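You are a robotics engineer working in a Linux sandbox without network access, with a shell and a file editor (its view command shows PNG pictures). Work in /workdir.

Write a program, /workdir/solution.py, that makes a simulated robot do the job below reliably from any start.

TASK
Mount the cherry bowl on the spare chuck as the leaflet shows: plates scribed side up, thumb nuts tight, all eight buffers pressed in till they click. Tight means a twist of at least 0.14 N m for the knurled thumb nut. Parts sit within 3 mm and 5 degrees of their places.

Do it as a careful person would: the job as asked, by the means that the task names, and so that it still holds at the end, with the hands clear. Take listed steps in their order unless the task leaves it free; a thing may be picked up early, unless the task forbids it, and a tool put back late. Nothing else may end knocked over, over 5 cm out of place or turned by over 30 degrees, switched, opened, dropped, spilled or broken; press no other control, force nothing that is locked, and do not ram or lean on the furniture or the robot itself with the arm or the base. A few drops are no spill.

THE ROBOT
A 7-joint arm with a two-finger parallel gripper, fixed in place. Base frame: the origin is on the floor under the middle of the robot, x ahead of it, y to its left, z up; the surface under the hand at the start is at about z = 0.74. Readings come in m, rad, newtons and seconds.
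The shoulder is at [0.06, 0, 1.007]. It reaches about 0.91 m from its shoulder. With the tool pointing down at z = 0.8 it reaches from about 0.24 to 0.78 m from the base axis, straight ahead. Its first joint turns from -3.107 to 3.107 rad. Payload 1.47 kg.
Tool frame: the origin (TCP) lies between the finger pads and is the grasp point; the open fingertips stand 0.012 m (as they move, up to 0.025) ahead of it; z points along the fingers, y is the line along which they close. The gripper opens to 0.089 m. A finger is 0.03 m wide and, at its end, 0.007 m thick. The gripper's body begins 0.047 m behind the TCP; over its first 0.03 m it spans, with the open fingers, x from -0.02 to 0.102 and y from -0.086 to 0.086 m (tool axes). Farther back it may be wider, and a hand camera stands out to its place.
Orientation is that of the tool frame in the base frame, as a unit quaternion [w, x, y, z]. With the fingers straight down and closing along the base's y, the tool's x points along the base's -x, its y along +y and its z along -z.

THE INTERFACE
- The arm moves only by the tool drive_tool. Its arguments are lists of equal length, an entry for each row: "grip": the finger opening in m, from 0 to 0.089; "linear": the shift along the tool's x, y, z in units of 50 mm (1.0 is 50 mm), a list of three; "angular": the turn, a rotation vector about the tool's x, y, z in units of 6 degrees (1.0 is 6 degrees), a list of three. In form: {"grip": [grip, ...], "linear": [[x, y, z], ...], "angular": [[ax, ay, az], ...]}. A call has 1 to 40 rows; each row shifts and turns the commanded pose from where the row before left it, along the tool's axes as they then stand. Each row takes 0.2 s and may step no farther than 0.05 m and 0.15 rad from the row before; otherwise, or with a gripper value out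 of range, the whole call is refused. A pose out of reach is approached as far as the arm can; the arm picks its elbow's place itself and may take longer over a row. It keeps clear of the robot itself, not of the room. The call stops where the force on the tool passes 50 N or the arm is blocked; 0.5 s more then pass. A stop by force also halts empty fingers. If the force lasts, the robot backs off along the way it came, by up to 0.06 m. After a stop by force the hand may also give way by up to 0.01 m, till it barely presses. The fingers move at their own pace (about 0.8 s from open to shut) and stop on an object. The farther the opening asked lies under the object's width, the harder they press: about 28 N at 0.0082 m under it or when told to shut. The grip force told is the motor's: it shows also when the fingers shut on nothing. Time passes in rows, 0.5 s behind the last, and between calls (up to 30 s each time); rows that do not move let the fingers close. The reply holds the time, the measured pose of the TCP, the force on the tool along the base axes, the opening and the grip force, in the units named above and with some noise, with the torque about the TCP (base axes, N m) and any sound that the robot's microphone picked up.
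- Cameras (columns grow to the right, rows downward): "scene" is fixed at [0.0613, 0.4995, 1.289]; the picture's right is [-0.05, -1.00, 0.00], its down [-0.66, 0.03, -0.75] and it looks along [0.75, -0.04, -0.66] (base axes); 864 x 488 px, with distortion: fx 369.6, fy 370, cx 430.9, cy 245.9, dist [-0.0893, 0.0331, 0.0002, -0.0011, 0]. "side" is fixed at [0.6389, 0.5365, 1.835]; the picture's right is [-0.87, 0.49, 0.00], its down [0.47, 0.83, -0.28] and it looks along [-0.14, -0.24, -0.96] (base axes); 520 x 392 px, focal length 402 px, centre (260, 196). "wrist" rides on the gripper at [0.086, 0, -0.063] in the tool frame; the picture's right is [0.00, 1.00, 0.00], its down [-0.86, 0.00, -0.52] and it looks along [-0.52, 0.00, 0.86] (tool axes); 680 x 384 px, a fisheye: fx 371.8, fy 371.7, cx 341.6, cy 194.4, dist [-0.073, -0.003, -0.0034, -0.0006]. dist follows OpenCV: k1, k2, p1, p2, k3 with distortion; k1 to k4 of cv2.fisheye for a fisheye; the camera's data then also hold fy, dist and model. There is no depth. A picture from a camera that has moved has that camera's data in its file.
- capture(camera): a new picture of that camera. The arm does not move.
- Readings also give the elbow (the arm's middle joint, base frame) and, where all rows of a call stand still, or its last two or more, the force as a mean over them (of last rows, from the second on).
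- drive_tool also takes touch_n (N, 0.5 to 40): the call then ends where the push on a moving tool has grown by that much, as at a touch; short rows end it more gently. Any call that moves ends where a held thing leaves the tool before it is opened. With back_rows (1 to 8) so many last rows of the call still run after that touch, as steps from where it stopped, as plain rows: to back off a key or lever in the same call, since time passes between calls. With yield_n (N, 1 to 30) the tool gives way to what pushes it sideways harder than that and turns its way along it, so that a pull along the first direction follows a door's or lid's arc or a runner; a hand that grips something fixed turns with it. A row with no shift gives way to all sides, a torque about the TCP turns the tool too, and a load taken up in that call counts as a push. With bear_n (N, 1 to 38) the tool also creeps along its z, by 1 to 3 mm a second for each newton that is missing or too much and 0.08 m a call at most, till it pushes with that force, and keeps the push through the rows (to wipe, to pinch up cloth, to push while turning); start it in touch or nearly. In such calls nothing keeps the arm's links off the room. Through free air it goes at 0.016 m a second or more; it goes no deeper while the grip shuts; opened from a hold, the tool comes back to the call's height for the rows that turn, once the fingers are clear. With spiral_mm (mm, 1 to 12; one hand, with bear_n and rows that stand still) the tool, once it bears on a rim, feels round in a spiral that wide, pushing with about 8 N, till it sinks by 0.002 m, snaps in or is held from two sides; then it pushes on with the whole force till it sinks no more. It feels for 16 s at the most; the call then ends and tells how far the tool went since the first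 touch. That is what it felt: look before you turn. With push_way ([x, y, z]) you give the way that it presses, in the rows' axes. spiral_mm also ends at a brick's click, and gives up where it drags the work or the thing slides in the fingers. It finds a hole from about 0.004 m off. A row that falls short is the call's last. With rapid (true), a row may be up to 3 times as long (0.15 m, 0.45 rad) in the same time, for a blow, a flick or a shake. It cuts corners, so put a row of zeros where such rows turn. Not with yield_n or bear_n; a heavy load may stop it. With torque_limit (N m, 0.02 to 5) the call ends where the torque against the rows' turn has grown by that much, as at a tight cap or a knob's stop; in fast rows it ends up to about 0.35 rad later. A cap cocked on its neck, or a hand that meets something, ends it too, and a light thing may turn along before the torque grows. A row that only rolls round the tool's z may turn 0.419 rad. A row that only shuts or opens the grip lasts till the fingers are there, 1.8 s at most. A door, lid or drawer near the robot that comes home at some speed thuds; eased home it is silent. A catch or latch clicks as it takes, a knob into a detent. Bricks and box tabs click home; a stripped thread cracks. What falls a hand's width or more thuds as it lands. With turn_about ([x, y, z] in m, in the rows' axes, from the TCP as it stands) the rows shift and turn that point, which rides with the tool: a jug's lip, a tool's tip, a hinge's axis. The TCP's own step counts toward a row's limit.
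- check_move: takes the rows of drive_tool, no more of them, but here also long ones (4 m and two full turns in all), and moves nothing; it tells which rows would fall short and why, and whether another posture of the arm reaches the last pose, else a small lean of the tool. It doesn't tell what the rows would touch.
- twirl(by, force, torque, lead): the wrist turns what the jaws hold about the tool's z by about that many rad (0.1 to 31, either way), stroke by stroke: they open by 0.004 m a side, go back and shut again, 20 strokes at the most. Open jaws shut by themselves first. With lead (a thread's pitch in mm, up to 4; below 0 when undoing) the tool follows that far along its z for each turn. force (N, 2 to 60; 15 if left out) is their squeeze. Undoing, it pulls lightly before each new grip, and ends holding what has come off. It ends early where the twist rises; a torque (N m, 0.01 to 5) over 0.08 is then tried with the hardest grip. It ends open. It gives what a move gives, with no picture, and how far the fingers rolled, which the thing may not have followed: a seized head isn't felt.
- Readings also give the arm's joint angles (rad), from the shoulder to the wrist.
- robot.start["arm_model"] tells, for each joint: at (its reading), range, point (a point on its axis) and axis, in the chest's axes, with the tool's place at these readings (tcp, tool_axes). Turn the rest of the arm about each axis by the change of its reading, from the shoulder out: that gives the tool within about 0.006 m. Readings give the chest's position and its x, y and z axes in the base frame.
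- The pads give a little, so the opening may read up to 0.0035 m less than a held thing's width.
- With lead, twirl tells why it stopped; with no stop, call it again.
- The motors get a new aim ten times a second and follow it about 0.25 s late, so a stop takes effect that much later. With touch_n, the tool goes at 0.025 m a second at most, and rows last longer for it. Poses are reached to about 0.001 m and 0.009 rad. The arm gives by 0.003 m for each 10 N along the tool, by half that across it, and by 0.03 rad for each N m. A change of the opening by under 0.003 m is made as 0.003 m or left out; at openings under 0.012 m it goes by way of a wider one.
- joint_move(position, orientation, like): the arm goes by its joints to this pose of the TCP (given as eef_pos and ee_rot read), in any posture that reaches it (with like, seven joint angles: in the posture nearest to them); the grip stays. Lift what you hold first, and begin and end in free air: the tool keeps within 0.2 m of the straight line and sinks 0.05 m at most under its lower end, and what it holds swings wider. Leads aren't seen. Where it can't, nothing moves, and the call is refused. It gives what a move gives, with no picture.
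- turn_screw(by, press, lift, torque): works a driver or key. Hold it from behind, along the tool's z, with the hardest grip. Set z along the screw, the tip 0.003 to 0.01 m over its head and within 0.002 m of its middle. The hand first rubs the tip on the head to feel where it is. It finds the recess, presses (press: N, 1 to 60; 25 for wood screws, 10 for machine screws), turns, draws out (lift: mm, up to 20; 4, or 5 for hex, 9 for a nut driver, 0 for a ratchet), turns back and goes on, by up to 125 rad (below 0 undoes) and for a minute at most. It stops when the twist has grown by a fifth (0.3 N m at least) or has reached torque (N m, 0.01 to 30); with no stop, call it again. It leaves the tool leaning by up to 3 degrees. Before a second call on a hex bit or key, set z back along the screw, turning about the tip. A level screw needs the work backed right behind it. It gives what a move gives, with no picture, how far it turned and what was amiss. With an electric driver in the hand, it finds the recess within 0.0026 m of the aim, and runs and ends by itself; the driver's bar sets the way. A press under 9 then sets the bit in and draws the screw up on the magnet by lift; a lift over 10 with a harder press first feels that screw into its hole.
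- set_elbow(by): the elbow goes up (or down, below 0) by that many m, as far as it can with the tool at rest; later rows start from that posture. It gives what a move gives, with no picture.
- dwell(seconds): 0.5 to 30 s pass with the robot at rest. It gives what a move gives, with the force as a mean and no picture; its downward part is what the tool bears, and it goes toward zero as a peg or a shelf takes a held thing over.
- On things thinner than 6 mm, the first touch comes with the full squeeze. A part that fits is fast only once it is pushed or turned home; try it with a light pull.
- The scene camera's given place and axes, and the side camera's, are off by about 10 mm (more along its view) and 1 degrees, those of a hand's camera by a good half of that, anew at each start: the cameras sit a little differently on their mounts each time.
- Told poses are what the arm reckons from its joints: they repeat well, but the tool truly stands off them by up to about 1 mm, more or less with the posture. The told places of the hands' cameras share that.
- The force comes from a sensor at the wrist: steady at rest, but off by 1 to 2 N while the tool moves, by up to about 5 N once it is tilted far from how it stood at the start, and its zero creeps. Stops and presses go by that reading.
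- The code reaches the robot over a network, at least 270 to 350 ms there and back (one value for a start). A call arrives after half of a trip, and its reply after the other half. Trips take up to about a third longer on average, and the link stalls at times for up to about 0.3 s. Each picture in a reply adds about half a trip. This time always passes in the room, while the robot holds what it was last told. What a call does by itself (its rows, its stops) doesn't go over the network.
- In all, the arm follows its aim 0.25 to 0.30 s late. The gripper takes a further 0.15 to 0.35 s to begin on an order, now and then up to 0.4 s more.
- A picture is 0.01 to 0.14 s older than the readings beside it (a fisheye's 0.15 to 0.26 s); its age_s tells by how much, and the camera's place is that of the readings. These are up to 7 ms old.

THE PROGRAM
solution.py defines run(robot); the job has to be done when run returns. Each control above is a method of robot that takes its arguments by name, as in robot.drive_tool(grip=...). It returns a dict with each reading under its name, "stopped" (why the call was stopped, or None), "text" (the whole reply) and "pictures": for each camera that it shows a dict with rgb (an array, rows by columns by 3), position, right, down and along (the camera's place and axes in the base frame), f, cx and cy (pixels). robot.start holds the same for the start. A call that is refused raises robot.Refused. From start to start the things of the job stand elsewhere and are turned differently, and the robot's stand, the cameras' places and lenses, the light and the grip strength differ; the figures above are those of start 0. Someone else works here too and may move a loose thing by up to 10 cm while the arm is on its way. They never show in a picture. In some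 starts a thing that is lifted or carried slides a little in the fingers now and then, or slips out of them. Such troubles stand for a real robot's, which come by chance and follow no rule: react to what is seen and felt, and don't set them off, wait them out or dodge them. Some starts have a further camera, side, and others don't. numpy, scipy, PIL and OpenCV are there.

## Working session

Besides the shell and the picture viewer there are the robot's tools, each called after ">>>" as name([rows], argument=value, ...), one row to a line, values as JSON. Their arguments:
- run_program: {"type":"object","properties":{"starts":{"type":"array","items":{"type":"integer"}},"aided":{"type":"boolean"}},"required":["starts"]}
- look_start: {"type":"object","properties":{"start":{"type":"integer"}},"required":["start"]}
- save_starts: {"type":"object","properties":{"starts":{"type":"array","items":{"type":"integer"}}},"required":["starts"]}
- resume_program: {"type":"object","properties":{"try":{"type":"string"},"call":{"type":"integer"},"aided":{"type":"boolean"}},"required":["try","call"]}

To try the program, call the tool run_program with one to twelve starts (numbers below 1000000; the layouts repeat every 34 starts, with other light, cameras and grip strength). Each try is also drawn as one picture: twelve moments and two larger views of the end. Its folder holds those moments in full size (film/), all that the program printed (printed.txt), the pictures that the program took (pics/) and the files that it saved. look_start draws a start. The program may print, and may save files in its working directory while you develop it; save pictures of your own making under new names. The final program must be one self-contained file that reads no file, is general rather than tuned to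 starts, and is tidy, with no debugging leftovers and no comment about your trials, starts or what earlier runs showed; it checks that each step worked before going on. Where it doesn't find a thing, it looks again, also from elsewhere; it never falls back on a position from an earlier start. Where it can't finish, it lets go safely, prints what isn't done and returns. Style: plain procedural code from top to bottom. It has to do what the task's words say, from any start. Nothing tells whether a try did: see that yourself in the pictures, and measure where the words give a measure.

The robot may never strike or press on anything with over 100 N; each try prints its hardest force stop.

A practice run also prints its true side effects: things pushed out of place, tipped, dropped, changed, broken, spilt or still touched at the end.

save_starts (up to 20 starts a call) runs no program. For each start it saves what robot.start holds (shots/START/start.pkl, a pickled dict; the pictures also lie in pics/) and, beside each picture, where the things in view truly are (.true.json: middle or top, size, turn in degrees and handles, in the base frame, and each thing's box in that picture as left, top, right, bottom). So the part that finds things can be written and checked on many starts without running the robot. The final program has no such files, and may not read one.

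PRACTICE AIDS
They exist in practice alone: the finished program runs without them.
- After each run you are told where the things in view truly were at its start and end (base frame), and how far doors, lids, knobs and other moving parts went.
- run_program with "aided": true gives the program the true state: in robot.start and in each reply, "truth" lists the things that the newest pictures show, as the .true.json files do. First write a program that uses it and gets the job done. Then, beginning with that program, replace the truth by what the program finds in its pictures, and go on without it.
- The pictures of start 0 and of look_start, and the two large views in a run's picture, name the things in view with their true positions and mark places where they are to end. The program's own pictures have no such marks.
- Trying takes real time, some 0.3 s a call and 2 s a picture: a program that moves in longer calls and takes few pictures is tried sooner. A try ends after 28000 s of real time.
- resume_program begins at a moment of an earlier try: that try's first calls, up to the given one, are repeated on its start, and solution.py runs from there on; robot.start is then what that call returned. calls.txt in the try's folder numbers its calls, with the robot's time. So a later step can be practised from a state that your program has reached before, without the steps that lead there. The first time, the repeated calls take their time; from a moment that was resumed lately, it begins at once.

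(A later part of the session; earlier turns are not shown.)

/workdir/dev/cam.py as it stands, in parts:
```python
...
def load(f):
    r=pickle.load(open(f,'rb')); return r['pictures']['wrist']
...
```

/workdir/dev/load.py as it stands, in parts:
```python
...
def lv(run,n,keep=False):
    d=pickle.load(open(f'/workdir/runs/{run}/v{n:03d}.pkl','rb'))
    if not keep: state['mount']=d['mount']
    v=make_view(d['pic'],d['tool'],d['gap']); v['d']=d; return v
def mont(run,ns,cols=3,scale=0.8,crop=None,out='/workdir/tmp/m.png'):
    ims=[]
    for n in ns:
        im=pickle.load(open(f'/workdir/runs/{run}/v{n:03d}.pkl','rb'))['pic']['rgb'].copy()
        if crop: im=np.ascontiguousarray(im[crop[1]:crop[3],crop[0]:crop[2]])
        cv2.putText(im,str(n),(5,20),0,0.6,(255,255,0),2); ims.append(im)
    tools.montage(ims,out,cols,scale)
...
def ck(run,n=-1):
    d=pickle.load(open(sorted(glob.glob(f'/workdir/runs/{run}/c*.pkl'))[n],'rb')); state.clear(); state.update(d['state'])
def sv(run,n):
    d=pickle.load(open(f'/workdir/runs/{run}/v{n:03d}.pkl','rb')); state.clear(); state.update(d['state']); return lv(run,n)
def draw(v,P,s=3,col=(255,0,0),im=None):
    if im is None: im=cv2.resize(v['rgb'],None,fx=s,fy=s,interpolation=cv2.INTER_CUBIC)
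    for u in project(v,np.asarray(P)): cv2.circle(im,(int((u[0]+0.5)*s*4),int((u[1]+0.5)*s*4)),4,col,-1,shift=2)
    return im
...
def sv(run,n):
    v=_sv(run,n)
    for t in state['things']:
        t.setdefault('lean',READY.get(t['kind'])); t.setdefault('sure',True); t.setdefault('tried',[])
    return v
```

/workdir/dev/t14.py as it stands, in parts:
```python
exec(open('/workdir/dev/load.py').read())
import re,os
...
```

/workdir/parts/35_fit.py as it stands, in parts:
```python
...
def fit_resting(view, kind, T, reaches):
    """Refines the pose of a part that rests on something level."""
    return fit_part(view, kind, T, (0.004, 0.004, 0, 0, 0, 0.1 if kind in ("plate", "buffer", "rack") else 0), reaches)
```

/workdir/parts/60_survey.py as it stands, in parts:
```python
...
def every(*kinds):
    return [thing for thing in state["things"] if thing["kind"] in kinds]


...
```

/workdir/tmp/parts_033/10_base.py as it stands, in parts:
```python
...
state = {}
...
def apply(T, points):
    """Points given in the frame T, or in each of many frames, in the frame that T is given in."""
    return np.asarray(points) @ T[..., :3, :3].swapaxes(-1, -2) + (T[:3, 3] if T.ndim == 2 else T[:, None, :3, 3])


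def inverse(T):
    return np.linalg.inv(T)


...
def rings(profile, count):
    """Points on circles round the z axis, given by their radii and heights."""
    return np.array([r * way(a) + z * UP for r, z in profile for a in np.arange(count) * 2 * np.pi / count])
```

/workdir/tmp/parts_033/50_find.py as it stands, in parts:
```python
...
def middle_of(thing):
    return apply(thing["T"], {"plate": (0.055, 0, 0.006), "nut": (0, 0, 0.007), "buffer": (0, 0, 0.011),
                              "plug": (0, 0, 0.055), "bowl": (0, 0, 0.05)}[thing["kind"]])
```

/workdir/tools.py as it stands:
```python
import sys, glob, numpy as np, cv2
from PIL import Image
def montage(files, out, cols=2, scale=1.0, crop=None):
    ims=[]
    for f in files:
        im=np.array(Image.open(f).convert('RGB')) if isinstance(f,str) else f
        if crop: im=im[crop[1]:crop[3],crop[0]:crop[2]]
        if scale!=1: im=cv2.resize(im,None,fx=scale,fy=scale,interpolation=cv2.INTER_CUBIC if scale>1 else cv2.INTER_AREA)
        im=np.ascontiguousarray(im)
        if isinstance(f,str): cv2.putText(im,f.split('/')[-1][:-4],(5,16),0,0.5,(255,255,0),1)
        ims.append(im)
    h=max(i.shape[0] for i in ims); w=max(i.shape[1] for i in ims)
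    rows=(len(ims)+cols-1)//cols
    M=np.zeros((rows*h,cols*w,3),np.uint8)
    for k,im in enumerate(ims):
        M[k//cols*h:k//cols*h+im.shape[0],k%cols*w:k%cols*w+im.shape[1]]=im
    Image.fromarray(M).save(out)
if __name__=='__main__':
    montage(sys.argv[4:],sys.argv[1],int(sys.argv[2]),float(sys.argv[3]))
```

>>> run_program(starts=[102,105,108,111,114,117,120,123,126,129,132,135])

```text
start 102: the program ran to its end; ended at 2172 s after 574 calls; force stops 0; side effects: none; picture: runs/038_start102/film.png
truly, at the start (base frame, m): quarter plate middle [0.446, 0.365, 0.746], turned -171.0 degrees; quarter plate middle [0.621, 0.415, 0.746], turned 91.0 degrees; quarter plate middle [0.382, 0.524, 0.746], turned 170.0 degrees; quarter plate middle [0.616, 0.629, 0.746], turned -44.0 degrees; padded support plug middle [0.429, 0.058, 0.775], turned 59.0 degrees; upturned cherry bowl middle [0.442, -0.078, 0.769], turned -168.0 degrees; knurled thumb nut middle [0.493, 0.478, 0.747], turned 128.0 degrees; knurled thumb nut middle [0.725, 0.403, 0.747], turned 126.0 degrees; knurled thumb nut middle [0.498, 0.524, 0.747], turned 138.0 degrees; knurled thumb nut middle [0.522, 0.594, 0.747], turned -38.0 degrees; rubber buffer middle [0.494, 0.097, 0.749], turned -119.0 degrees; rubber buffer middle [0.642, 0.176, 0.749], turned -118.0 degrees; rubber buffer middle [0.626, 0.124, 0.749], turned -9.0 degrees; rubber buffer middle [0.662, 0.026, 0.749], turned -27.0 degrees; rubber buffer middle [0.428, 0.131, 0.749], turned -111.0 degrees; rubber buffer middle [0.586, -0.203, 0.749], turned -140.0 degrees
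truly, at the end (base frame, m): quarter plate middle [0.453, 0.212, 0.812], turned 180.0 degrees; quarter plate middle [0.505, 0.264, 0.812], turned 91.0 degrees; quarter plate middle [0.557, 0.213, 0.812], turned 0.0 degrees; quarter plate middle [0.505, 0.161, 0.812], turned -91.0 degrees; padded support plug middle [0.504, 0.213, 0.819], turned 74.0 degrees; upturned cherry bowl middle [0.504, 0.212, 0.847], turned -137.0 degrees; knurled thumb nut middle [0.505, 0.253, 0.825], turned 108.0 degrees; knurled thumb nut middle [0.545, 0.213, 0.825], turned 69.0 degrees; knurled thumb nut middle [0.465, 0.213, 0.825], turned 102.0 degrees; knurled thumb nut middle [0.505, 0.173, 0.825], turned -124.0 degrees; rubber buffer middle [0.477, 0.145, 0.824], turned -95.0 degrees; rubber buffer middle [0.477, 0.28, 0.824], turned 115.0 degrees; rubber buffer middle [0.574, 0.184, 0.824], turned -43.0 degrees; rubber buffer middle [0.533, 0.281, 0.824], turned 85.0 degrees; rubber buffer middle [0.437, 0.241, 0.824], turned 160.0 degrees; rubber buffer middle [0.534, 0.144, 0.824], turned -60.0 degrees
The bowl is mounted.

start 105: the program ran to its end; ended at 2121 s after 546 calls; force stops 0; side effects: none; picture: runs/038_start105/film.png
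truly, at the start (base frame, m): quarter plate middle [0.421, 0.135, 0.746], turned 102.0 degrees; quarter plate middle [0.36, 0.588, 0.746], turned 74.0 degrees; quarter plate middle [0.305, 0.266, 0.746], turned 60.0 degrees; quarter plate middle [0.565, 0.611, 0.746], turned -128.0 degrees; padded support plug middle [0.695, -0.091, 0.775], turned -14.0 degrees; upturned cherry bowl middle [0.374, -0.008, 0.769], turned -95.0 degrees; knurled thumb nut middle [0.533, 0.388, 0.747], turned 49.0 degrees; knurled thumb nut middle [0.349, 0.485, 0.747], turned 12.0 degrees; knurled thumb nut middle [0.297, 0.681, 0.747], turned -102.0 degrees; knurled thumb nut middle [0.58, 0.353, 0.747], turned 44.0 degrees; rubber buffer middle [0.57, 0.193, 0.749], turned 138.0 degrees; rubber buffer middle [0.331, -0.123, 0.749], turned -118.0 degrees; rubber buffer middle [0.317, 0.162, 0.749], turned 92.0 degrees; rubber buffer middle [0.508, -0.078, 0.749], turned -59.0 degrees; rubber buffer middle [0.418, 0.374, 0.749], turned 109.0 degrees; rubber buffer middle [0.632, -0.087, 0.749], turned 109.0 degrees
truly, at the end (base frame, m): quarter plate middle [0.403, 0.263, 0.812], turned 180.0 degrees; quarter plate middle [0.455, 0.315, 0.812], turned 90.0 degrees; quarter plate middle [0.507, 0.263, 0.812], turned 0.0 degrees; quarter plate middle [0.455, 0.211, 0.812], turned -89.0 degrees; padded support plug middle [0.454, 0.262, 0.819], turned 31.0 degrees; upturned cherry bowl middle [0.454, 0.263, 0.847], turned -68.0 degrees; knurled thumb nut middle [0.455, 0.303, 0.825], turned 45.0 degrees; knurled thumb nut middle [0.415, 0.263, 0.825], turned -22.0 degrees; knurled thumb nut middle [0.455, 0.223, 0.825], turned -154.0 degrees; knurled thumb nut middle [0.495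, 0.263, 0.825], turned 53.0 degrees; rubber buffer middle [0.524, 0.291, 0.824], turned -71.0 degrees; rubber buffer middle [0.483, 0.331, 0.824], turned 75.0 degrees; rubber buffer middle [0.427, 0.194, 0.824], turned -105.0 degrees; rubber buffer middle [0.387, 0.235, 0.824], turned -152.0 degrees; rubber buffer middle [0.426, 0.332, 0.824], turned 93.0 degrees; rubber buffer middle [0.483, 0.195, 0.824], turned -75.0 degrees
The bowl is mounted.

start 108: the program ran to its end; ended at 2282 s after 596 calls; force stops 0; side effects: none; picture: runs/038_start108/film.png
truly, at the start (base frame, m): quarter plate middle [0.4, 0.223, 0.746], turned 85.0 degrees; quarter plate middle [0.581, 0.15, 0.746], turned 83.0 degrees; quarter plate middle [0.346, -0.046, 0.746], turned -29.0 degrees; quarter plate middle [0.487, 0.375, 0.746], turned 148.0 degrees; padded support plug middle [0.52, 0.075, 0.775], turned -96.0 degrees; upturned cherry bowl middle [0.405, -0.37, 0.769], turned 79.0 degrees; knurled thumb nut middle [0.579, 0.051, 0.747], turned -12.0 degrees; knurled thumb nut middle [0.587, 0.257, 0.747], turned -134.0 degrees; knurled thumb nut middle [0.626, -0.038, 0.747], turned -167.0 degrees; knurled thumb nut middle [0.297, 0.286, 0.747], turned 21.0 degrees; rubber buffer middle [0.379, -0.146, 0.749], turned 176.0 degrees; rubber buffer middle [0.405, -0.219, 0.749], turned -24.0 degrees; rubber buffer middle [0.522, -0.177, 0.749], turned -142.0 degrees; rubber buffer middle [0.463, -0.239, 0.749], turned 163.0 degrees; rubber buffer middle [0.635, -0.106, 0.749], turned -172.0 degrees; rubber buffer middle [0.467, -0.121, 0.749], turned -21.0 degrees
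truly, at the end (base frame, m): quarter plate middle [0.505, 0.015, 0.812], turned 90.0 degrees; quarter plate middle [0.557, -0.038, 0.812], turned 0.0 degrees; quarter plate middle [0.453, -0.037, 0.812], turned -180.0 degrees; quarter plate middle [0.505, -0.09, 0.812], turned -90.0 degrees; padded support plug middle [0.504, -0.037, 0.819], turned -108.0 degrees; upturned cherry bowl middle [0.504, -0.037, 0.847], turned 124.0 degrees; knurled thumb nut middle [0.505, 0.003, 0.825], turned -1.0 degrees; knurled thumb nut middle [0.545, -0.037, 0.825], turned -166.0 degrees; knurled thumb nut middle [0.505, -0.077, 0.825], turned -45.0 degrees; rubber buffer middle [0.437, -0.065, 0.824], turned -163.0 degrees; rubber buffer middle [0.437, -0.009, 0.824], turned 162.0 degrees; rubber buffer middle [0.573, -0.009, 0.824], turned 18.0 degrees; rubber buffer middle [0.476, 0.031, 0.824], turned 110.0 degrees; rubber buffer middle [0.533, 0.031, 0.824], turned 49.0 degrees; rubber buffer middle [0.534, -0.106, 0.824], turned -50.0 degrees; rubber buffer middle [0.573, -0.066, 0.824], turned -33.0 degrees
The bowl is mounted.

start 111: the program ran to its end; ended at 2106 s after 543 calls; force stops 0; side effects: none; picture: runs/038_start111/film.png
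truly, at the start (base frame, m): quarter plate middle [0.372, 0.295, 0.746], turned -128.0 degrees; quarter plate middle [0.403, 0.605, 0.746], turned -17.0 degrees; quarter plate middle [0.089, 0.634, 0.746], turned 167.0 degrees; quarter plate middle [0.222, 0.724, 0.746], turned 6.0 degrees; padded support plug middle [0.435, 0.501, 0.775], turned -160.0 degrees; upturned cherry bowl middle [0.553, 0.134, 0.769], turned -37.0 degrees; knurled thumb nut middle [0.326, 0.472, 0.747], turned 72.0 degrees; knurled thumb nut middle [0.285, 0.525, 0.747], turned 142.0 degrees; knurled thumb nut middle [0.139, 0.502, 0.747], turned 178.0 degrees; knurled thumb nut middle [0.246, 0.457, 0.747], turned -143.0 degrees; rubber buffer middle [0.485, 0.223, 0.749], turned 50.0 degrees; rubber buffer middle [0.568, 0.418, 0.749], turned -170.0 degrees; rubber buffer middle [0.505, 0.299, 0.749], turned -170.0 degrees; rubber buffer middle [0.477, 0.539, 0.749], turned -121.0 degrees; rubber buffer middle [0.722, 0.33, 0.749], turned -21.0 degrees; rubber buffer middle [0.62, 0.4, 0.749], turned -122.0 degrees
truly, at the end (base frame, m): quarter plate middle [0.418, 0.364, 0.812], turned -135.0 degrees; quarter plate middle [0.491, 0.438, 0.812], turned 46.0 degrees; quarter plate middle [0.417, 0.438, 0.812], turned 136.0 degrees; quarter plate middle [0.491, 0.364, 0.812], turned -44.0 degrees; padded support plug middle [0.454, 0.401, 0.819], turned -179.0 degrees; upturned cherry bowl middle [0.454, 0.4, 0.847], turned -7.0 degrees; knurled thumb nut middle [0.426, 0.43, 0.825], turned 48.0 degrees; knurled thumb nut middle [0.483, 0.43, 0.825], turned 112.0 degrees; knurled thumb nut middle [0.483, 0.373, 0.825], turned 127.0 degrees; knurled thumb nut middle [0.426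, 0.373, 0.825], turned -175.0 degrees; rubber buffer middle [0.523, 0.373, 0.824], turned -30.0 degrees; rubber buffer middle [0.483, 0.332, 0.824], turned -47.0 degrees; rubber buffer middle [0.426, 0.333, 0.824], turned -119.0 degrees; rubber buffer middle [0.386, 0.429, 0.824], turned -171.0 degrees; rubber buffer middle [0.482, 0.47, 0.824], turned 124.0 degrees; rubber buffer middle [0.386, 0.373, 0.824], turned -174.0 degrees
The bowl is mounted.

start 114: the program ran to its end; ended at 2246 s after 564 calls; force stops 0; side effects: none; picture: runs/038_start114/film.png
truly, at the start (base frame, m): quarter plate middle [0.433, 0.356, 0.746], turned -33.0 degrees; quarter plate middle [0.475, 0.202, 0.746], turned 60.0 degrees; quarter plate middle [0.411, 0.566, 0.746], turned -72.0 degrees; quarter plate middle [0.628, 0.332, 0.746], turned -6.0 degrees; padded support plug middle [0.603, 0.117, 0.775], turned -61.0 degrees; upturned cherry bowl middle [0.41, -0.255, 0.769], turned -31.0 degrees; knurled thumb nut middle [0.583, 0.431, 0.747], turned -22.0 degrees; knurled thumb nut middle [0.335, 0.436, 0.747], turned 98.0 degrees; knurled thumb nut middle [0.51, 0.49, 0.747], turned -102.0 degrees; knurled thumb nut middle [0.332, 0.197, 0.747], turned -35.0 degrees; rubber buffer middle [0.371, 0.252, 0.749], turned 70.0 degrees; rubber buffer middle [0.699, -0.231, 0.749], turned -142.0 degrees; rubber buffer middle [0.617, -0.287, 0.749], turned -2.0 degrees; rubber buffer middle [0.594, -0.005, 0.749], turned -47.0 degrees; rubber buffer middle [0.357, 0.027, 0.749], turned -166.0 degrees; rubber buffer middle [0.455, -0.001, 0.749], turned -13.0 degrees
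truly, at the end (base frame, m): quarter plate middle [0.505, 0.011, 0.812], turned -90.0 degrees; quarter plate middle [0.557, 0.063, 0.812], turned 0.0 degrees; quarter plate middle [0.505, 0.115, 0.812], turned 90.0 degrees; quarter plate middle [0.453, 0.062, 0.812], turned 180.0 degrees; padded support plug middle [0.504, 0.063, 0.819], turned -76.0 degrees; upturned cherry bowl middle [0.504, 0.063, 0.847], turned 14.0 degrees; knurled thumb nut middle [0.505, 0.103, 0.825], turned -59.0 degrees; knurled thumb nut middle [0.545, 0.063, 0.825], turned 41.0 degrees; knurled thumb nut middle [0.505, 0.023, 0.825], turned -154.0 degrees; knurled thumb nut middle [0.465, 0.063, 0.825], turned -75.0 degrees; rubber buffer middle [0.477, 0.131, 0.824], turned 106.0 degrees; rubber buffer middle [0.574, 0.091, 0.824], turned 30.0 degrees; rubber buffer middle [0.437, 0.091, 0.824], turned 139.0 degrees; rubber buffer middle [0.477, -0.006, 0.824], turned -95.0 degrees; rubber buffer middle [0.437, 0.034, 0.824], turned -160.0 degrees; rubber buffer middle [0.573, 0.035, 0.824], turned -18.0 degrees
The bowl is mounted.

start 117: the program ran to its end; ended at 2519 s after 625 calls; force stops 0; side effects: none; picture: runs/038_start117/film.png
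truly, at the start (base frame, m): quarter plate middle [0.398, 0.106, 0.746], turned 37.0 degrees; quarter plate middle [0.377, 0.406, 0.746], turned 157.0 degrees; quarter plate middle [0.508, 0.255, 0.746], turned 86.0 degrees; quarter plate middle [0.558, 0.412, 0.746], turned 180.0 degrees; padded support plug middle [0.609, -0.145, 0.775], turned 86.0 degrees; upturned cherry bowl middle [0.35, -0.085, 0.769], turned -83.0 degrees; knurled thumb nut middle [0.607, 0.268, 0.747], turned 90.0 degrees; knurled thumb nut middle [0.494, 0.111, 0.747], turned -92.0 degrees; knurled thumb nut middle [0.375, 0.215, 0.747], turned -146.0 degrees; knurled thumb nut middle [0.536, 0.088, 0.747], turned 158.0 degrees; rubber buffer middle [0.424, -0.074, 0.749], turned -6.0 degrees; rubber buffer middle [0.775, -0.309, 0.749], turned 76.0 degrees; rubber buffer middle [0.637, -0.061, 0.749], turned 72.0 degrees; rubber buffer middle [0.553, -0.391, 0.749], turned 41.0 degrees; rubber buffer middle [0.381, -0.208, 0.749], turned -11.0 degrees; rubber buffer middle [0.454, -0.347, 0.749], turned -11.0 degrees
truly, at the end (base frame, m): quarter plate middle [0.505, 0.015, 0.812], turned 91.0 degrees; quarter plate middle [0.505, -0.089, 0.812], turned -90.0 degrees; quarter plate middle [0.557, -0.037, 0.812], turned 0.0 degrees; quarter plate middle [0.452, -0.038, 0.812], turned 178.0 degrees; padded support plug middle [0.609, -0.145, 0.775], turned 86.0 degrees; upturned cherry bowl middle [0.363, -0.25, 0.769], turned -113.0 degrees; knurled thumb nut middle [0.505, -0.077, 0.825], turned 38.0 degrees; knurled thumb nut middle [0.465, -0.037, 0.825], turned -127.0 degrees; knurled thumb nut middle [0.545, -0.037, 0.825], turned 163.0 degrees; knurled thumb nut middle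 [0.505, 0.003, 0.825], turned 105.0 degrees; rubber buffer middle [0.477, 0.031, 0.824], turned -64.0 degrees; rubber buffer middle [0.435, -0.065, 0.824], turned 106.0 degrees; rubber buffer middle [0.534, 0.032, 0.824], turned 70.0 degrees; rubber buffer middle [0.573, -0.009, 0.824], turned 19.0 degrees; rubber buffer middle [0.351, -0.257, 0.749], turned 59.0 degrees; rubber buffer middle [0.533, -0.106, 0.824], turned -64.0 degrees
Stopped: a buffer was not found.
Not done: buffer, 1 of 8.
Not done: plug, 1 of 1.
Not done: bowl, 1 of 1.

start 120: the program ran to its end; ended at 2214 s after 574 calls; force stops 0; side effects: none; picture: runs/038_start120/film.png
truly, at the start (base frame, m): quarter plate middle [0.463, -0.27, 0.746], turned 176.0 degrees; quarter plate middle [0.63, -0.44, 0.746], turned -6.0 degrees; quarter plate middle [0.672, -0.231, 0.746], turned 95.0 degrees; quarter plate middle [0.743, -0.036, 0.746], turned -133.0 degrees; padded support plug middle [0.506, -0.38, 0.775], turned -152.0 degrees; upturned cherry bowl middle [0.129, -0.613, 0.769], turned -3.0 degrees; knurled thumb nut middle [0.588, -0.117, 0.747], turned -46.0 degrees; knurled thumb nut middle [0.771, -0.173, 0.747], turned 39.0 degrees; knurled thumb nut middle [0.711, -0.326, 0.747], turned 8.0 degrees; knurled thumb nut middle [0.54, -0.102, 0.747], turned 163.0 degrees; rubber buffer middle [0.388, -0.407, 0.749], turned -170.0 degrees; rubber buffer middle [0.378, -0.488, 0.749], turned -77.0 degrees; rubber buffer middle [0.219, -0.711, 0.749], turned 49.0 degrees; rubber buffer middle [0.298, -0.813, 0.749], turned 122.0 degrees; rubber buffer middle [0.348, -0.341, 0.749], turned -26.0 degrees; rubber buffer middle [0.262, -0.39, 0.749], turned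 -131.0 degrees
truly, at the end (base frame, m): quarter plate middle [0.435, -0.417, 0.812], turned 135.0 degrees; quarter plate middle [0.435, -0.492, 0.812], turned -135.0 degrees; quarter plate middle [0.508, -0.418, 0.812], turned 45.0 degrees; quarter plate middle [0.508, -0.492, 0.812], turned -45.0 degrees; padded support plug middle [0.471, -0.454, 0.819], turned -179.0 degrees; upturned cherry bowl middle [0.471, -0.454, 0.847], turned 28.0 degrees; knurled thumb nut middle [0.5, -0.426, 0.825], turned -81.0 degrees; knurled thumb nut middle [0.444, -0.483, 0.825], turned -25.0 degrees; knurled thumb nut middle [0.5, -0.483, 0.825], turned -11.0 degrees; rubber buffer middle [0.404, -0.426, 0.824], turned 174.0 degrees; rubber buffer middle [0.5, -0.386, 0.824], turned 71.0 degrees; rubber buffer middle [0.444, -0.386, 0.824], turned 106.0 degrees; rubber buffer middle [0.443, -0.523, 0.824], turned -135.0 degrees; rubber buffer middle [0.54, -0.426, 0.824], turned 58.0 degrees; rubber buffer middle [0.404, -0.483, 0.824], turned -151.0 degrees; rubber buffer middle [0.54, -0.483, 0.824], turned -153.0 degrees
The bowl is mounted.

start 123: the program ran to its end; ended at 2223 s after 567 calls; force stops 0; side effects: none; picture: runs/038_start123/film.png
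truly, at the start (base frame, m): quarter plate middle [0.324, 0.222, 0.746], turned -151.0 degrees; quarter plate middle [0.5, 0.207, 0.746], turned 89.0 degrees; quarter plate middle [0.282, 0.396, 0.746], turned -1.0 degrees; quarter plate middle [0.438, 0.409, 0.746], turned 125.0 degrees; padded support plug middle [0.301, 0.111, 0.775], turned 98.0 degrees; upturned cherry bowl middle [0.504, -0.336, 0.769], turned 140.0 degrees; knurled thumb nut middle [0.307, 0.549, 0.747], turned -131.0 degrees; knurled thumb nut middle [0.578, 0.298, 0.747], turned 91.0 degrees; knurled thumb nut middle [0.598, 0.02, 0.747], turned 173.0 degrees; knurled thumb nut middle [0.504, 0.314, 0.747], turned 3.0 degrees; rubber buffer middle [0.297, -0.013, 0.749], turned -71.0 degrees; rubber buffer middle [0.583, 0.116, 0.749], turned 58.0 degrees; rubber buffer middle [0.441, -0.056, 0.749], turned 79.0 degrees; rubber buffer middle [0.363, -0.096, 0.749], turned 26.0 degrees; rubber buffer middle [0.356, 0.005, 0.749], turned -86.0 degrees; rubber buffer middle [0.594, -0.112, 0.749], turned 154.0 degrees
truly, at the end (base frame, m): quarter plate middle [0.403, 0.062, 0.812], turned 180.0 degrees; quarter plate middle [0.455, 0.115, 0.812], turned 90.0 degrees; quarter plate middle [0.455, 0.011, 0.812], turned -90.0 degrees; quarter plate middle [0.507, 0.063, 0.812], turned 0.0 degrees; padded support plug middle [0.454, 0.063, 0.819], turned 83.0 degrees; upturned cherry bowl middle [0.454, 0.062, 0.847], turned -175.0 degrees; knurled thumb nut middle [0.455, 0.023, 0.825], turned 163.0 degrees; knurled thumb nut middle [0.415, 0.063, 0.825], turned 41.0 degrees; knurled thumb nut middle [0.495, 0.063, 0.825], turned -176.0 degrees; knurled thumb nut middle [0.455, 0.103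, 0.825], turned -15.0 degrees; rubber buffer middle [0.427, -0.005, 0.824], turned -103.0 degrees; rubber buffer middle [0.523, 0.091, 0.824], turned 30.0 degrees; rubber buffer middle [0.386, 0.034, 0.824], turned -64.0 degrees; rubber buffer middle [0.484, -0.006, 0.824], turned -85.0 degrees; rubber buffer middle [0.483, 0.132, 0.824], turned 62.0 degrees; rubber buffer middle [0.427, 0.131, 0.824], turned 112.0 degrees
The bowl is mounted.

start 126: the program ran to its end; ended at 2322 s after 603 calls; force stops 0; side effects: none; picture: runs/038_start126/film.png
truly, at the start (base frame, m): quarter plate middle [0.355, -0.24, 0.746], turned 28.0 degrees; quarter plate middle [0.434, 0.073, 0.746], turned -23.0 degrees; quarter plate middle [0.27, 0.02, 0.746], turned -49.0 degrees; quarter plate middle [0.464, 0.273, 0.746], turned 162.0 degrees; padded support plug middle [0.338, -0.138, 0.775], turned -176.0 degrees; upturned cherry bowl middle [0.33, -0.487, 0.769], turned -87.0 degrees; knurled thumb nut middle [0.572, 0.002, 0.747], turned 78.0 degrees; knurled thumb nut middle [0.331, -0.07, 0.747], turned 89.0 degrees; knurled thumb nut middle [0.285, 0.122, 0.747], turned -51.0 degrees; knurled thumb nut middle [0.245, 0.213, 0.747], turned -112.0 degrees; rubber buffer middle [0.431, -0.423, 0.749], turned 86.0 degrees; rubber buffer middle [0.385, -0.05, 0.749], turned -116.0 degrees; rubber buffer middle [0.406, -0.363, 0.749], turned 19.0 degrees; rubber buffer middle [0.259, -0.297, 0.749], turned -167.0 degrees; rubber buffer middle [0.58, -0.148, 0.749], turned 94.0 degrees; rubber buffer middle [0.473, -0.417, 0.749], turned -109.0 degrees
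truly, at the end (base frame, m): quarter plate middle [0.403, -0.137, 0.812], turned -179.0 degrees; quarter plate middle [0.507, -0.137, 0.812], turned -1.0 degrees; quarter plate middle [0.455, -0.189, 0.812], turned -90.0 degrees; quarter plate middle [0.455, -0.085, 0.812], turned 90.0 degrees; padded support plug middle [0.454, -0.137, 0.819], turned 166.0 degrees; upturned cherry bowl middle [0.454, -0.137, 0.847], turned -43.0 degrees; knurled thumb nut middle [0.455, -0.097, 0.825], turned 56.0 degrees; knurled thumb nut middle [0.415, -0.137, 0.825], turned 85.0 degrees; knurled thumb nut middle [0.455, -0.177, 0.825], turned -94.0 degrees; knurled thumb nut middle [0.495, -0.137, 0.825], turned 167.0 degrees; rubber buffer middle [0.484, -0.205, 0.824], turned -74.0 degrees; rubber buffer middle [0.523, -0.166, 0.824], turned 50.0 degrees; rubber buffer middle [0.427, -0.205, 0.824], turned -106.0 degrees; rubber buffer middle [0.387, -0.166, 0.824], turned -145.0 degrees; rubber buffer middle [0.387, -0.109, 0.824], turned -79.0 degrees; rubber buffer middle [0.427, -0.069, 0.824], turned 114.0 degrees
The bowl is mounted.

start 129: the program ran to its end; ended at 2476 s after 673 calls; force stops 0; side effects: none; picture: runs/038_start129/film.png
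truly, at the start (base frame, m): quarter plate middle [0.448, 0.129, 0.746], turned 0.0 degrees; quarter plate middle [0.421, 0.434, 0.746], turned 135.0 degrees; quarter plate middle [0.522, 0.269, 0.746], turned 16.0 degrees; quarter plate middle [0.685, 0.374, 0.746], turned 102.0 degrees; padded support plug middle [0.429, -0.148, 0.775], turned -6.0 degrees; upturned cherry bowl middle [0.437, -0.345, 0.769], turned -40.0 degrees; knurled thumb nut middle [0.494, 0.033, 0.747], turned 50.0 degrees; knurled thumb nut middle [0.639, 0.448, 0.747], turned 17.0 degrees; knurled thumb nut middle [0.617, 0.179, 0.747], turned 56.0 degrees; knurled thumb nut middle [0.759, 0.214, 0.747], turned 90.0 degrees; rubber buffer middle [0.426, -0.086, 0.749], turned 64.0 degrees; rubber buffer middle [0.534, -0.147, 0.749], turned -128.0 degrees; rubber buffer middle [0.356, -0.146, 0.749], turned -85.0 degrees; rubber buffer middle [0.493, -0.199, 0.749], turned 71.0 degrees; rubber buffer middle [0.633, 0.07, 0.749], turned 58.0 degrees; rubber buffer middle [0.611, -0.389, 0.749], turned 41.0 degrees
truly, at the end (base frame, m): quarter plate middle [0.555, 0.015, 0.812], turned 90.0 degrees; quarter plate middle [0.607, -0.038, 0.812], turned 0.0 degrees; quarter plate middle [0.503, -0.038, 0.812], turned 179.0 degrees; quarter plate middle [0.555, -0.089, 0.812], turned -90.0 degrees; padded support plug middle [0.554, -0.037, 0.819], turned 24.0 degrees; upturned cherry bowl middle [0.554, -0.038, 0.847], turned 5.0 degrees; knurled thumb nut middle [0.555, 0.003, 0.825], turned 51.0 degrees; knurled thumb nut middle [0.515, -0.037, 0.825], turned -5.0 degrees; knurled thumb nut middle [0.595, -0.037, 0.825], turned 21.0 degrees; knurled thumb nut middle [0.555,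 -0.077, 0.825], turned 33.0 degrees; rubber buffer middle [0.583, 0.031, 0.824], turned 50.0 degrees; rubber buffer middle [0.527, -0.105, 0.824], turned -93.0 degrees; rubber buffer middle [0.527, 0.031, 0.824], turned 121.0 degrees; rubber buffer middle [0.623, -0.066, 0.824], turned -64.0 degrees; rubber buffer middle [0.487, -0.009, 0.824], turned 166.0 degrees; rubber buffer middle [0.623, -0.009, 0.824], turned -111.0 degrees
The bowl is mounted.

start 132: the program ran to its end; ended at 2403 s after 651 calls; force stops 0; side effects: none; picture: runs/038_start132/film.png
truly, at the start (base frame, m): quarter plate middle [0.317, 0.461, 0.746], turned -166.0 degrees; quarter plate middle [0.509, 0.532, 0.746], turned 76.0 degrees; quarter plate middle [0.374, 0.295, 0.746], turned 90.0 degrees; quarter plate middle [0.413, 0.719, 0.746], turned -74.0 degrees; padded support plug middle [0.43, 0.372, 0.775], turned -129.0 degrees; upturned cherry bowl middle [0.661, 0.19, 0.769], turned 44.0 degrees; knurled thumb nut middle [0.226, 0.563, 0.747], turned 26.0 degrees; knurled thumb nut middle [0.195, 0.476, 0.747], turned 37.0 degrees; knurled thumb nut middle [0.326, 0.64, 0.747], turned -36.0 degrees; knurled thumb nut middle [0.387, 0.545, 0.747], turned 134.0 degrees; rubber buffer middle [0.847, 0.367, 0.749], turned 176.0 degrees; rubber buffer middle [0.706, 0.086, 0.749], turned -61.0 degrees; rubber buffer middle [0.603, 0.323, 0.749], turned -164.0 degrees; rubber buffer middle [0.693, 0.43, 0.749], turned -63.0 degrees; rubber buffer middle [0.489, 0.245, 0.749], turned 134.0 degrees; rubber buffer middle [0.652, 0.461, 0.749], turned 143.0 degrees
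truly, at the end (base frame, m): quarter plate middle [0.488, 0.439, 0.812], turned 136.0 degrees; quarter plate middle [0.562, 0.438, 0.812], turned 45.0 degrees; quarter plate middle [0.488, 0.365, 0.812], turned -135.0 degrees; quarter plate middle [0.562, 0.365, 0.812], turned -45.0 degrees; padded support plug middle [0.524, 0.401, 0.819], turned -124.0 degrees; upturned cherry bowl middle [0.524, 0.401, 0.847], turned 55.0 degrees; knurled thumb nut middle [0.553, 0.373, 0.825], turned -24.0 degrees; knurled thumb nut middle [0.497, 0.373, 0.825], turned 1.0 degrees; knurled thumb nut middle [0.553, 0.43, 0.825], turned -71.0 degrees; knurled thumb nut middle [0.497, 0.43, 0.825], turned 115.0 degrees; rubber buffer middle [0.594, 0.43, 0.824], turned 169.0 degrees; rubber buffer middle [0.496, 0.47, 0.824], turned 146.0 degrees; rubber buffer middle [0.554, 0.47, 0.824], turned -63.0 degrees; rubber buffer middle [0.457, 0.373, 0.824], turned -153.0 degrees; rubber buffer middle [0.553, 0.333, 0.824], turned -54.0 degrees; rubber buffer middle [0.457, 0.43, 0.824], turned 136.0 degrees
The bowl is mounted.

start 135: the program ran to its end; ended at 1971 s after 500 calls; force stops 0; side effects: none; picture: runs/038_start135/film.png
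truly, at the start (base frame, m): quarter plate middle [0.359, 0.355, 0.746], turned -120.0 degrees; quarter plate middle [0.559, 0.494, 0.746], turned 63.0 degrees; quarter plate middle [0.424, 0.194, 0.746], turned -121.0 degrees; quarter plate middle [0.472, 0.642, 0.746], turned 157.0 degrees; padded support plug middle [0.497, 0.09, 0.775], turned -85.0 degrees; upturned cherry bowl middle [0.696, 0.039, 0.769], turned 16.0 degrees; knurled thumb nut middle [0.361, 0.517, 0.747], turned 120.0 degrees; knurled thumb nut middle [0.257, 0.502, 0.747], turned 41.0 degrees; knurled thumb nut middle [0.372, 0.453, 0.747], turned 120.0 degrees; knurled thumb nut middle [0.377, 0.723, 0.747], turned 129.0 degrees; rubber buffer middle [0.607, 0.246, 0.749], turned -100.0 degrees; rubber buffer middle [0.555, 0.116, 0.749], turned 126.0 degrees; rubber buffer middle [0.787, 0.297, 0.749], turned 152.0 degrees; rubber buffer middle [0.556, 0.226, 0.749], turned -51.0 degrees; rubber buffer middle [0.672, 0.213, 0.749], turned -89.0 degrees; rubber buffer middle [0.627, 0.159, 0.749], turned -130.0 degrees
truly, at the end (base frame, m): quarter plate middle [0.488, 0.293, 0.812], turned -137.0 degrees; quarter plate middle [0.562, 0.367, 0.812], turned 45.0 degrees; quarter plate middle [0.562, 0.294, 0.812], turned -45.0 degrees; quarter plate middle [0.488, 0.367, 0.812], turned 135.0 degrees; padded support plug middle [0.525, 0.33, 0.819], turned -39.0 degrees; upturned cherry bowl middle [0.525, 0.33, 0.847], turned 51.0 degrees; knurled thumb nut middle [0.553, 0.359, 0.825], turned 87.0 degrees; knurled thumb nut middle [0.497, 0.302, 0.825], turned -9.0 degrees; knurled thumb nut middle [0.497, 0.359, 0.825], turned 101.0 degrees; knurled thumb nut middle [0.553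, 0.302, 0.825], turned 37.0 degrees; rubber buffer middle [0.457, 0.303, 0.824], turned 168.0 degrees; rubber buffer middle [0.497, 0.399, 0.824], turned 121.0 degrees; rubber buffer middle [0.594, 0.302, 0.824], turned -45.0 degrees; rubber buffer middle [0.594, 0.359, 0.824], turned 129.0 degrees; rubber buffer middle [0.554, 0.399, 0.824], turned 144.0 degrees; rubber buffer middle [0.457, 0.359, 0.824], turned 150.0 degrees
The bowl is mounted.
```

```bash
cd /workdir; N=12 ./S 038 | grep -v -E "retight|undo"; grep -h "NOTE undo" runs/038*/log.txt | cut -c1-160; grep -h "NOTE retight" runs/038*/log.txt | awk '{printf "%s ", $5}'
```

```text
038_start102 2170 #574 {'direct': 19, 'aside': 10, 'spiral': 0} The bowl is mounted.
      counts {'plate': 4, 'nut': 4, 'buffer': 8, 'plug': 2, 'bowl': 1}
      #127 v39 drag plate [-0.0104, -0.0591, 0.0] [0.381, 0.4288, -0.8192]
      #317 v73 unwind
038_start105 2119 #546 {'direct': 20, 'aside': 6, 'spiral': 0} The bowl is mounted.
      #113 v34 drag plate [-0.03, -0.052, 0.0] [0.218, 0.2635, -0.9397]
      #131 v39 drag plate [-0.046, -0.0386, 0.0] [0.0615, 0.3364, -0.9397]
      #488 v104 the bowl slipped out of the fingers
      #512 v111 the bowl slipped out of the fingers
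038_start108 2279 #596 {'direct': 20, 'aside': 10, 'spiral': 3} The bowl is mounted.
      counts {'plate': 4, 'nut': 4, 'buffer': 8, 'plug': 2, 'bowl': 1}
      #100 v29 unwind
      #144 v39 the plate slipped out of the fingers
      #226 v55 grip nut [0.1, 0.0, 4.5, -0.0, -0.0, -0.0, 0.4]
      #232 v56 grip nut [-0.1, 0.0, 4.4, 0.0, -0.0, -0.0, 0.6]
      #415 v89 the buffer slipped out of the fingers
038_start111 2104 #543 {'direct': 19, 'aside': 9, 'spiral': 2} The bowl is mounted.
      #108 v32 drag plate [-0.06, 0.0, 0.0] [0.0, -0.0, -1.0]
      #172 v48 the nut is not where it was
038_start114 2244 #564 {'direct': 20, 'aside': 6, 'spiral': 4} The bowl is mounted.
      counts {'plate': 4, 'nut': 4, 'buffer': 8, 'plug': 2, 'bowl': 1}
      #145 v42 the plate slipped out of the fingers
      #334 v77 unwind
      #514 v107 the plug would not go in
038_start117 2516 #625 {'direct': 16, 'aside': 6, 'spiral': 3} Not done: bowl, 1 of 1.
      #41 v18 NO WAY bowl
      #51 v20 the bowl slipped out of the fingers
      #204 v49 the nut slipped out of the fingers
      #441 v106 the buffer slipped out of the fingers
      <run_path>.Failed: a buffer was not found
038_start120 2211 #574 {'direct': 18, 'aside': 9, 'spiral': 0} The bowl is mounted.
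      counts {'plate': 4, 'nut': 4, 'buffer': 8, 'plug': 2, 'bowl': 1}
038_start123 2220 #567 {'direct': 19, 'aside': 7, 'spiral': 1} The bowl is mounted.
      counts {'plate': 4, 'nut': 4, 'buffer': 8, 'plug': 2, 'bowl': 1}
      #191 v48 the nut is not where it was
      #377 v89 unwind
038_start126 2319 #603 {'direct': 19, 'aside': 11, 'spiral': 7} The bowl is mounted.
      #54 v21 the buffer is not where it was
      #483 v102 the buffer slipped out of the fingers
038_start129 2474 #673 {'direct': 22, 'aside': 13, 'spiral': 1} The bowl is mounted.
      #235 heard: thud', 'stopped in row 6: the hel
      #235 v54 the nut slipped out of the fingers
      #270 v63 the nut slipped out of the fingers
      #288 v68 the nut slipped out of the fingers
038_start132 2400 #651 {'direct': 20, 'aside': 13, 'spiral': 1} The bowl is mounted.
      counts {'plate': 4, 'nut': 4, 'buffer': 8, 'plug': 2, 'bowl': 1}
      #125 v37 drag plate [-0.0104, -0.0591, 0.0] [0.151, 0.3069, -0.9397]
      #325 v73 the buffer slipped out of the fingers
      #480 v106 the fingers did not shut on the buffer
038_start135 1969 #500 {'direct': 18, 'aside': 6, 'spiral': 1} The bowl is mounted.
718 #209 NOTE undo 0.41 [-0.07, -0.19, -0.17, -0.12, -0.18, -0.28, -0.29, -0.2, -0.25, -0.29, -0.26, -0.39, -0.41, -0.32] -0.158
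688 #199 NOTE undo 0.3 [-0.14, -0.1, -0.16, -0.21, -0.16, -0.17, -0.18, -0.16, -0.3, -0.29, -0.17, -0.15, -0.23, -0.14] -0.165
732 #212 NOTE undo 0.26 [-0.06, -0.07, -0.16, -0.16, -0.21, -0.13, -0.21, -0.23, -0.09, -0.26, -0.19, -0.1, -0.14, -0.2] -0.153
751 #221 NOTE undo 0.3 [-0.14, -0.16, -0.14, -0.14, -0.21, -0.14, -0.26, -0.19, -0.25, -0.3, -0.14, -0.14, -0.18, -0.27] -0.158
791 #224 NOTE undo 0.31 [-0.08, -0.12, -0.19, -0.14, -0.14, -0.18, -0.17, -0.17, -0.2, -0.18, -0.3, -0.26, -0.31, -0.27] -0.161
663 #171 NOTE undo 0.15 [-0.14, -0.06, -0.06, -0.09, -0.1, -0.12, -0.09, -0.14, -0.15, -0.09, -0.15, -0.09, -0.13, -0.15] -0.16
759 #218 NOTE undo 0.29 [0.01, -0.09, -0.09, -0.15, -0.13, -0.15, -0.12, -0.23, -0.25, -0.27, -0.29, -0.17, -0.21, -0.23] -0.156
675 #183 NOTE undo 0.22 [-0.02, -0.01, -0.03, -0.05, -0.15, -0.08, 0.01, -0.18, -0.18, -0.17, -0.14, -0.22, -0.08, -0.19] -0.165
804 #231 NOTE undo 0.29 [-0.15, -0.19, -0.15, -0.17, -0.17, -0.18, -0.22, -0.22, -0.28, -0.29, -0.27, -0.21, -0.14, -0.28] -0.168
702 #203 NOTE undo 0.23 [0.01, -0.07, 0.02, 0.0, -0.12, -0.1, -0.03, -0.18, -0.03, -0.23, -0.22, -0.08, -0.07, -0.19] -0.159
691 #207 NOTE undo 0.28 [-0.14, -0.16, -0.14, -0.19, -0.09, -0.24, -0.2, -0.2, -0.17, -0.22, -0.24, -0.26, -0.28, -0.2] -0.163
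676 #197 NOTE undo 0.22 [-0.01, -0.11, -0.12, -0.11, -0.16, -0.1, -0.16, -0.21, -0.14, -0.19, -0.16, -0.13, -0.22, -0.09] -0.162
True True True True True True True True True True True True 
```

```bash
cd /workdir; grep -E "LOCATE|PART|SETB|NOTE|counts" runs/038_start117/log.txt | cut -c1-130 | tail -45
```

```text
108 #39 counts {'plate': 4, 'nut': 4, 'buffer': 8, 'plug': 1, 'bowl': 1}
127 #41 PART buffer [0.423, -0.079, 0.749] 90 aside
158 #51 SETBACK the bowl slipped out of the fingers
174 #57 PART buffer [0.4225, -0.0806, 0.749] 90 aside
214 #70 PART plate [0.4002, 0.1068, 0.746] 0 direct
254 #86 PART plate [0.507, 0.257, 0.746] 0 direct
297 #102 PART plate [0.5547, 0.4111, 0.746] 0 direct
340 #118 PART plate [0.374, 0.4064, 0.746] 0 direct
411 #137 PART nut [0.5356, 0.0873, 0.747] 0 direct
663 #171 NOTE undo 0.15 [-0.14, -0.06, -0.06, -0.09, -0.1, -0.12, -0.09, -0.14, -0.15, -0.09, -0.15, -0.09, -0.13, -0.15] -0.16
710 #173 NOTE retight True
718 #177 PART nut [0.4926, 0.1108, 0.747] 0 direct
915 #197 PART nut [0.3739, 0.2149, 0.747] 0 direct
938 #204 SETBACK the nut slipped out of the fingers
973 #216 LOCATE nut 0.6005 0 [0.5438, 0.1449, 0.747] 0.0
980 #218 PART nut [0.5436, 0.145, 0.747] 0 direct
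1168 #238 PART nut [0.6061, 0.2667, 0.747] 0 direct
1364 #258 PART buffer [0.4692, -0.2666, 0.749] 90 direct
1427 #279 PART buffer [0.4587, -0.3469, 0.749] 90 direct
1503 #301 PART buffer [0.4228, -0.4174, 0.749] 90 direct
1560 #322 PART buffer [0.6375, -0.0568, 0.749] 90 aside
1603 #335 PART buffer [0.5619, 0.1194, 0.749] 90 direct
1693 #366 LOCATE buffer 0.0094 90 [0.4027, -0.1518, 0.749] 90.0
1810 #400 PART buffer [0.556, -0.3869, 0.749] 90 aside
1842 #412 PART buffer [0.4408, -0.3602, 0.749] 90 direct
1902 #434 PART buffer [0.775, -0.303, 0.749] 90 aside
1922 #441 SETBACK the buffer slipped out of the fingers
2064 #485 LOCATE buffer 0.5486 90 [0.4915, -0.3726, 0.749] 90.0
2071 #487 PART buffer [0.4916, -0.3724, 0.749] 90 aside
2102 #499 PART buffer [0.4448, -0.3692, 0.749] 90 direct
2181 #523 PART buffer [0.4642, -0.1945, 0.749] 90 direct
```

```bash
cd /workdir; W=150 ./LL 038_start117 39 57; cat > tmp/a.py <<'E'
exec(open('/workdir/dev/load.py').read())
ims=[]
for r,n in (('038_start117',18),('038_start117',20),('038_start117',21)):
    v=sv(r,n); im=v['rgb'].copy(); cv2.putText(im,r[-3:]+' '+str(n),(5,20),0,0.6,(255,255,0),2); ims.append(im)
for r in ('038_start102','038_start108','038_start114','038_start120','038_start123','038_start132'):
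    ck(r,0); P=[(apply(inverse(state['bench']),t['T'][:3,3]).round(3),round(t['score'],2)) for t in every('plug')]; print(r,P)
    f=min(every('plug'),key=lambda t:t['score']); p=middle_of(f)
    if len(ims)<6:
        best=None
        for n in range(10,19):
            v=lv(r,n); v['d']; state['mount']=pickle.load(open(sorted(glob.glob(f'/workdir/runs/{r}/c*.pkl'))[0],'rb'))['state']['mount']
            s=fit_resting(v,'plug',f['T'],(4,2.5,2))[1]
            if best is None or s>best[0]: best=(s,draw(v,apply(f['T'],rings([(0.014,0.07),(0.009,0)],16)),1),n)
        cv2.putText(best[1],r[-3:]+' '+str(best[2]),(5,20),0,0.6,(255,255,0),2); ims.append(best[1])
tools.montage(ims,'/workdir/tmp/m.png',3,0.9)
E
python3 tmp/a.py
```

```text
108 #39 snap 17
108 #39 counts {'plate': 4, 'nut': 4, 'buffer': 8, 'plug': 1, 'bowl': 1}
108 #39 route 11 0.22
108 #40 drive 27 [0.4529, -0.0262, 0.8445] F [0.1, -1.5, 0.3] gap 0.0888 0.0 
127 #41 snap 18
127 #41 PART buffer [0.423, -0.079, 0.749] 90 aside
127 #41 NO WAY bowl
127 #41 route 10 0.2
127 #42 drive 16 [0.3743, -0.045, 0.8814] F [0.0, -1.5, 0.3] gap 0.0888 0.1 
134 #43 joint 0 {'position': [0.374, -0.045, 0.881], 'orientation': [-0.225, -0.484, 0.836, -0.127], 'like': [0.113, -0.14, 0.016, 2.47, -0.437, 1.187
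136 #44 snap 19
136 #44 route 9 0.18
136 #45 drive 15 [0.3503, -0.0854, 0.8525] F [0.1, -0.6, 0.5] gap 0.058 0.0 
143 #46 snap 20
143 #46 hover bowl 0.6295 0.7708
143 #47 drive 4 {'touch_n': 4} [0.3495, -0.0833, 0.8119] F [0.4, -0.5, 0.0] gap 0.058 0.0 
146 #48 drive 1 [0.3496, -0.0835, 0.8122] F [0.3, -0.8, -0.1] gap 0.046 27.3 
149 #49 drive 2 [0.3496, -0.0835, 0.8122] F [0.2, -0.6, 0.0] gap 0.046 27.2 
150 #50 drive 6 {'touch_n': 20} [0.3493, -0.0836, 0.8322] F [0.4, -0.4, -0.7] gap 0.046 27.5 
152 #50 route 24 2.0559
152 #51 drive 30 [0.3539, -0.2778, 0.8424] F [-0.3, -0.5, -0.1] gap 0.0316 1.2 ['stopped in row 19: the held thing left the tool]
158 #51 SETBACK the bowl slipped out of the fingers
158 #52 drive 1 [0.3539, -0.2778, 0.8425] F [0.0, -0.3, 0.1] gap 0.058 0.0 
160 #53 drive 4 [0.3537, -0.278, 0.8825] F [0.4, -0.4, 0.0] gap 0.058 0.0 
162 #53 route 10 0.2
162 #54 drive 16 [0.3981, -0.2671, 0.9421] F [0.8, -0.5, 0.3] gap 0.0888 0.1 
166 #55 snap 21
166 #55 route 16 0.32
166 #56 drive 22 [0.4077, -0.0195, 0.8441] F [-0.9, -2.5, -0.6] gap 0.0888 0.0 
174 #57 snap 22
174 #57 PART buffer [0.4225, -0.0806, 0.749] 90 aside
174 #57 route 11 0.22Traceback (most recent call last):
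  File "/workdir/tmp/a.py", line 6, in <module>
    ck(r,0); P=[(apply(inverse(state['bench']),t['T'][:3,3]).round(3),round(t['score'],2)) for t in every('plug')]; print(r,P)
                                                                            ~^^^^^^^^^
KeyError: 'score'
```

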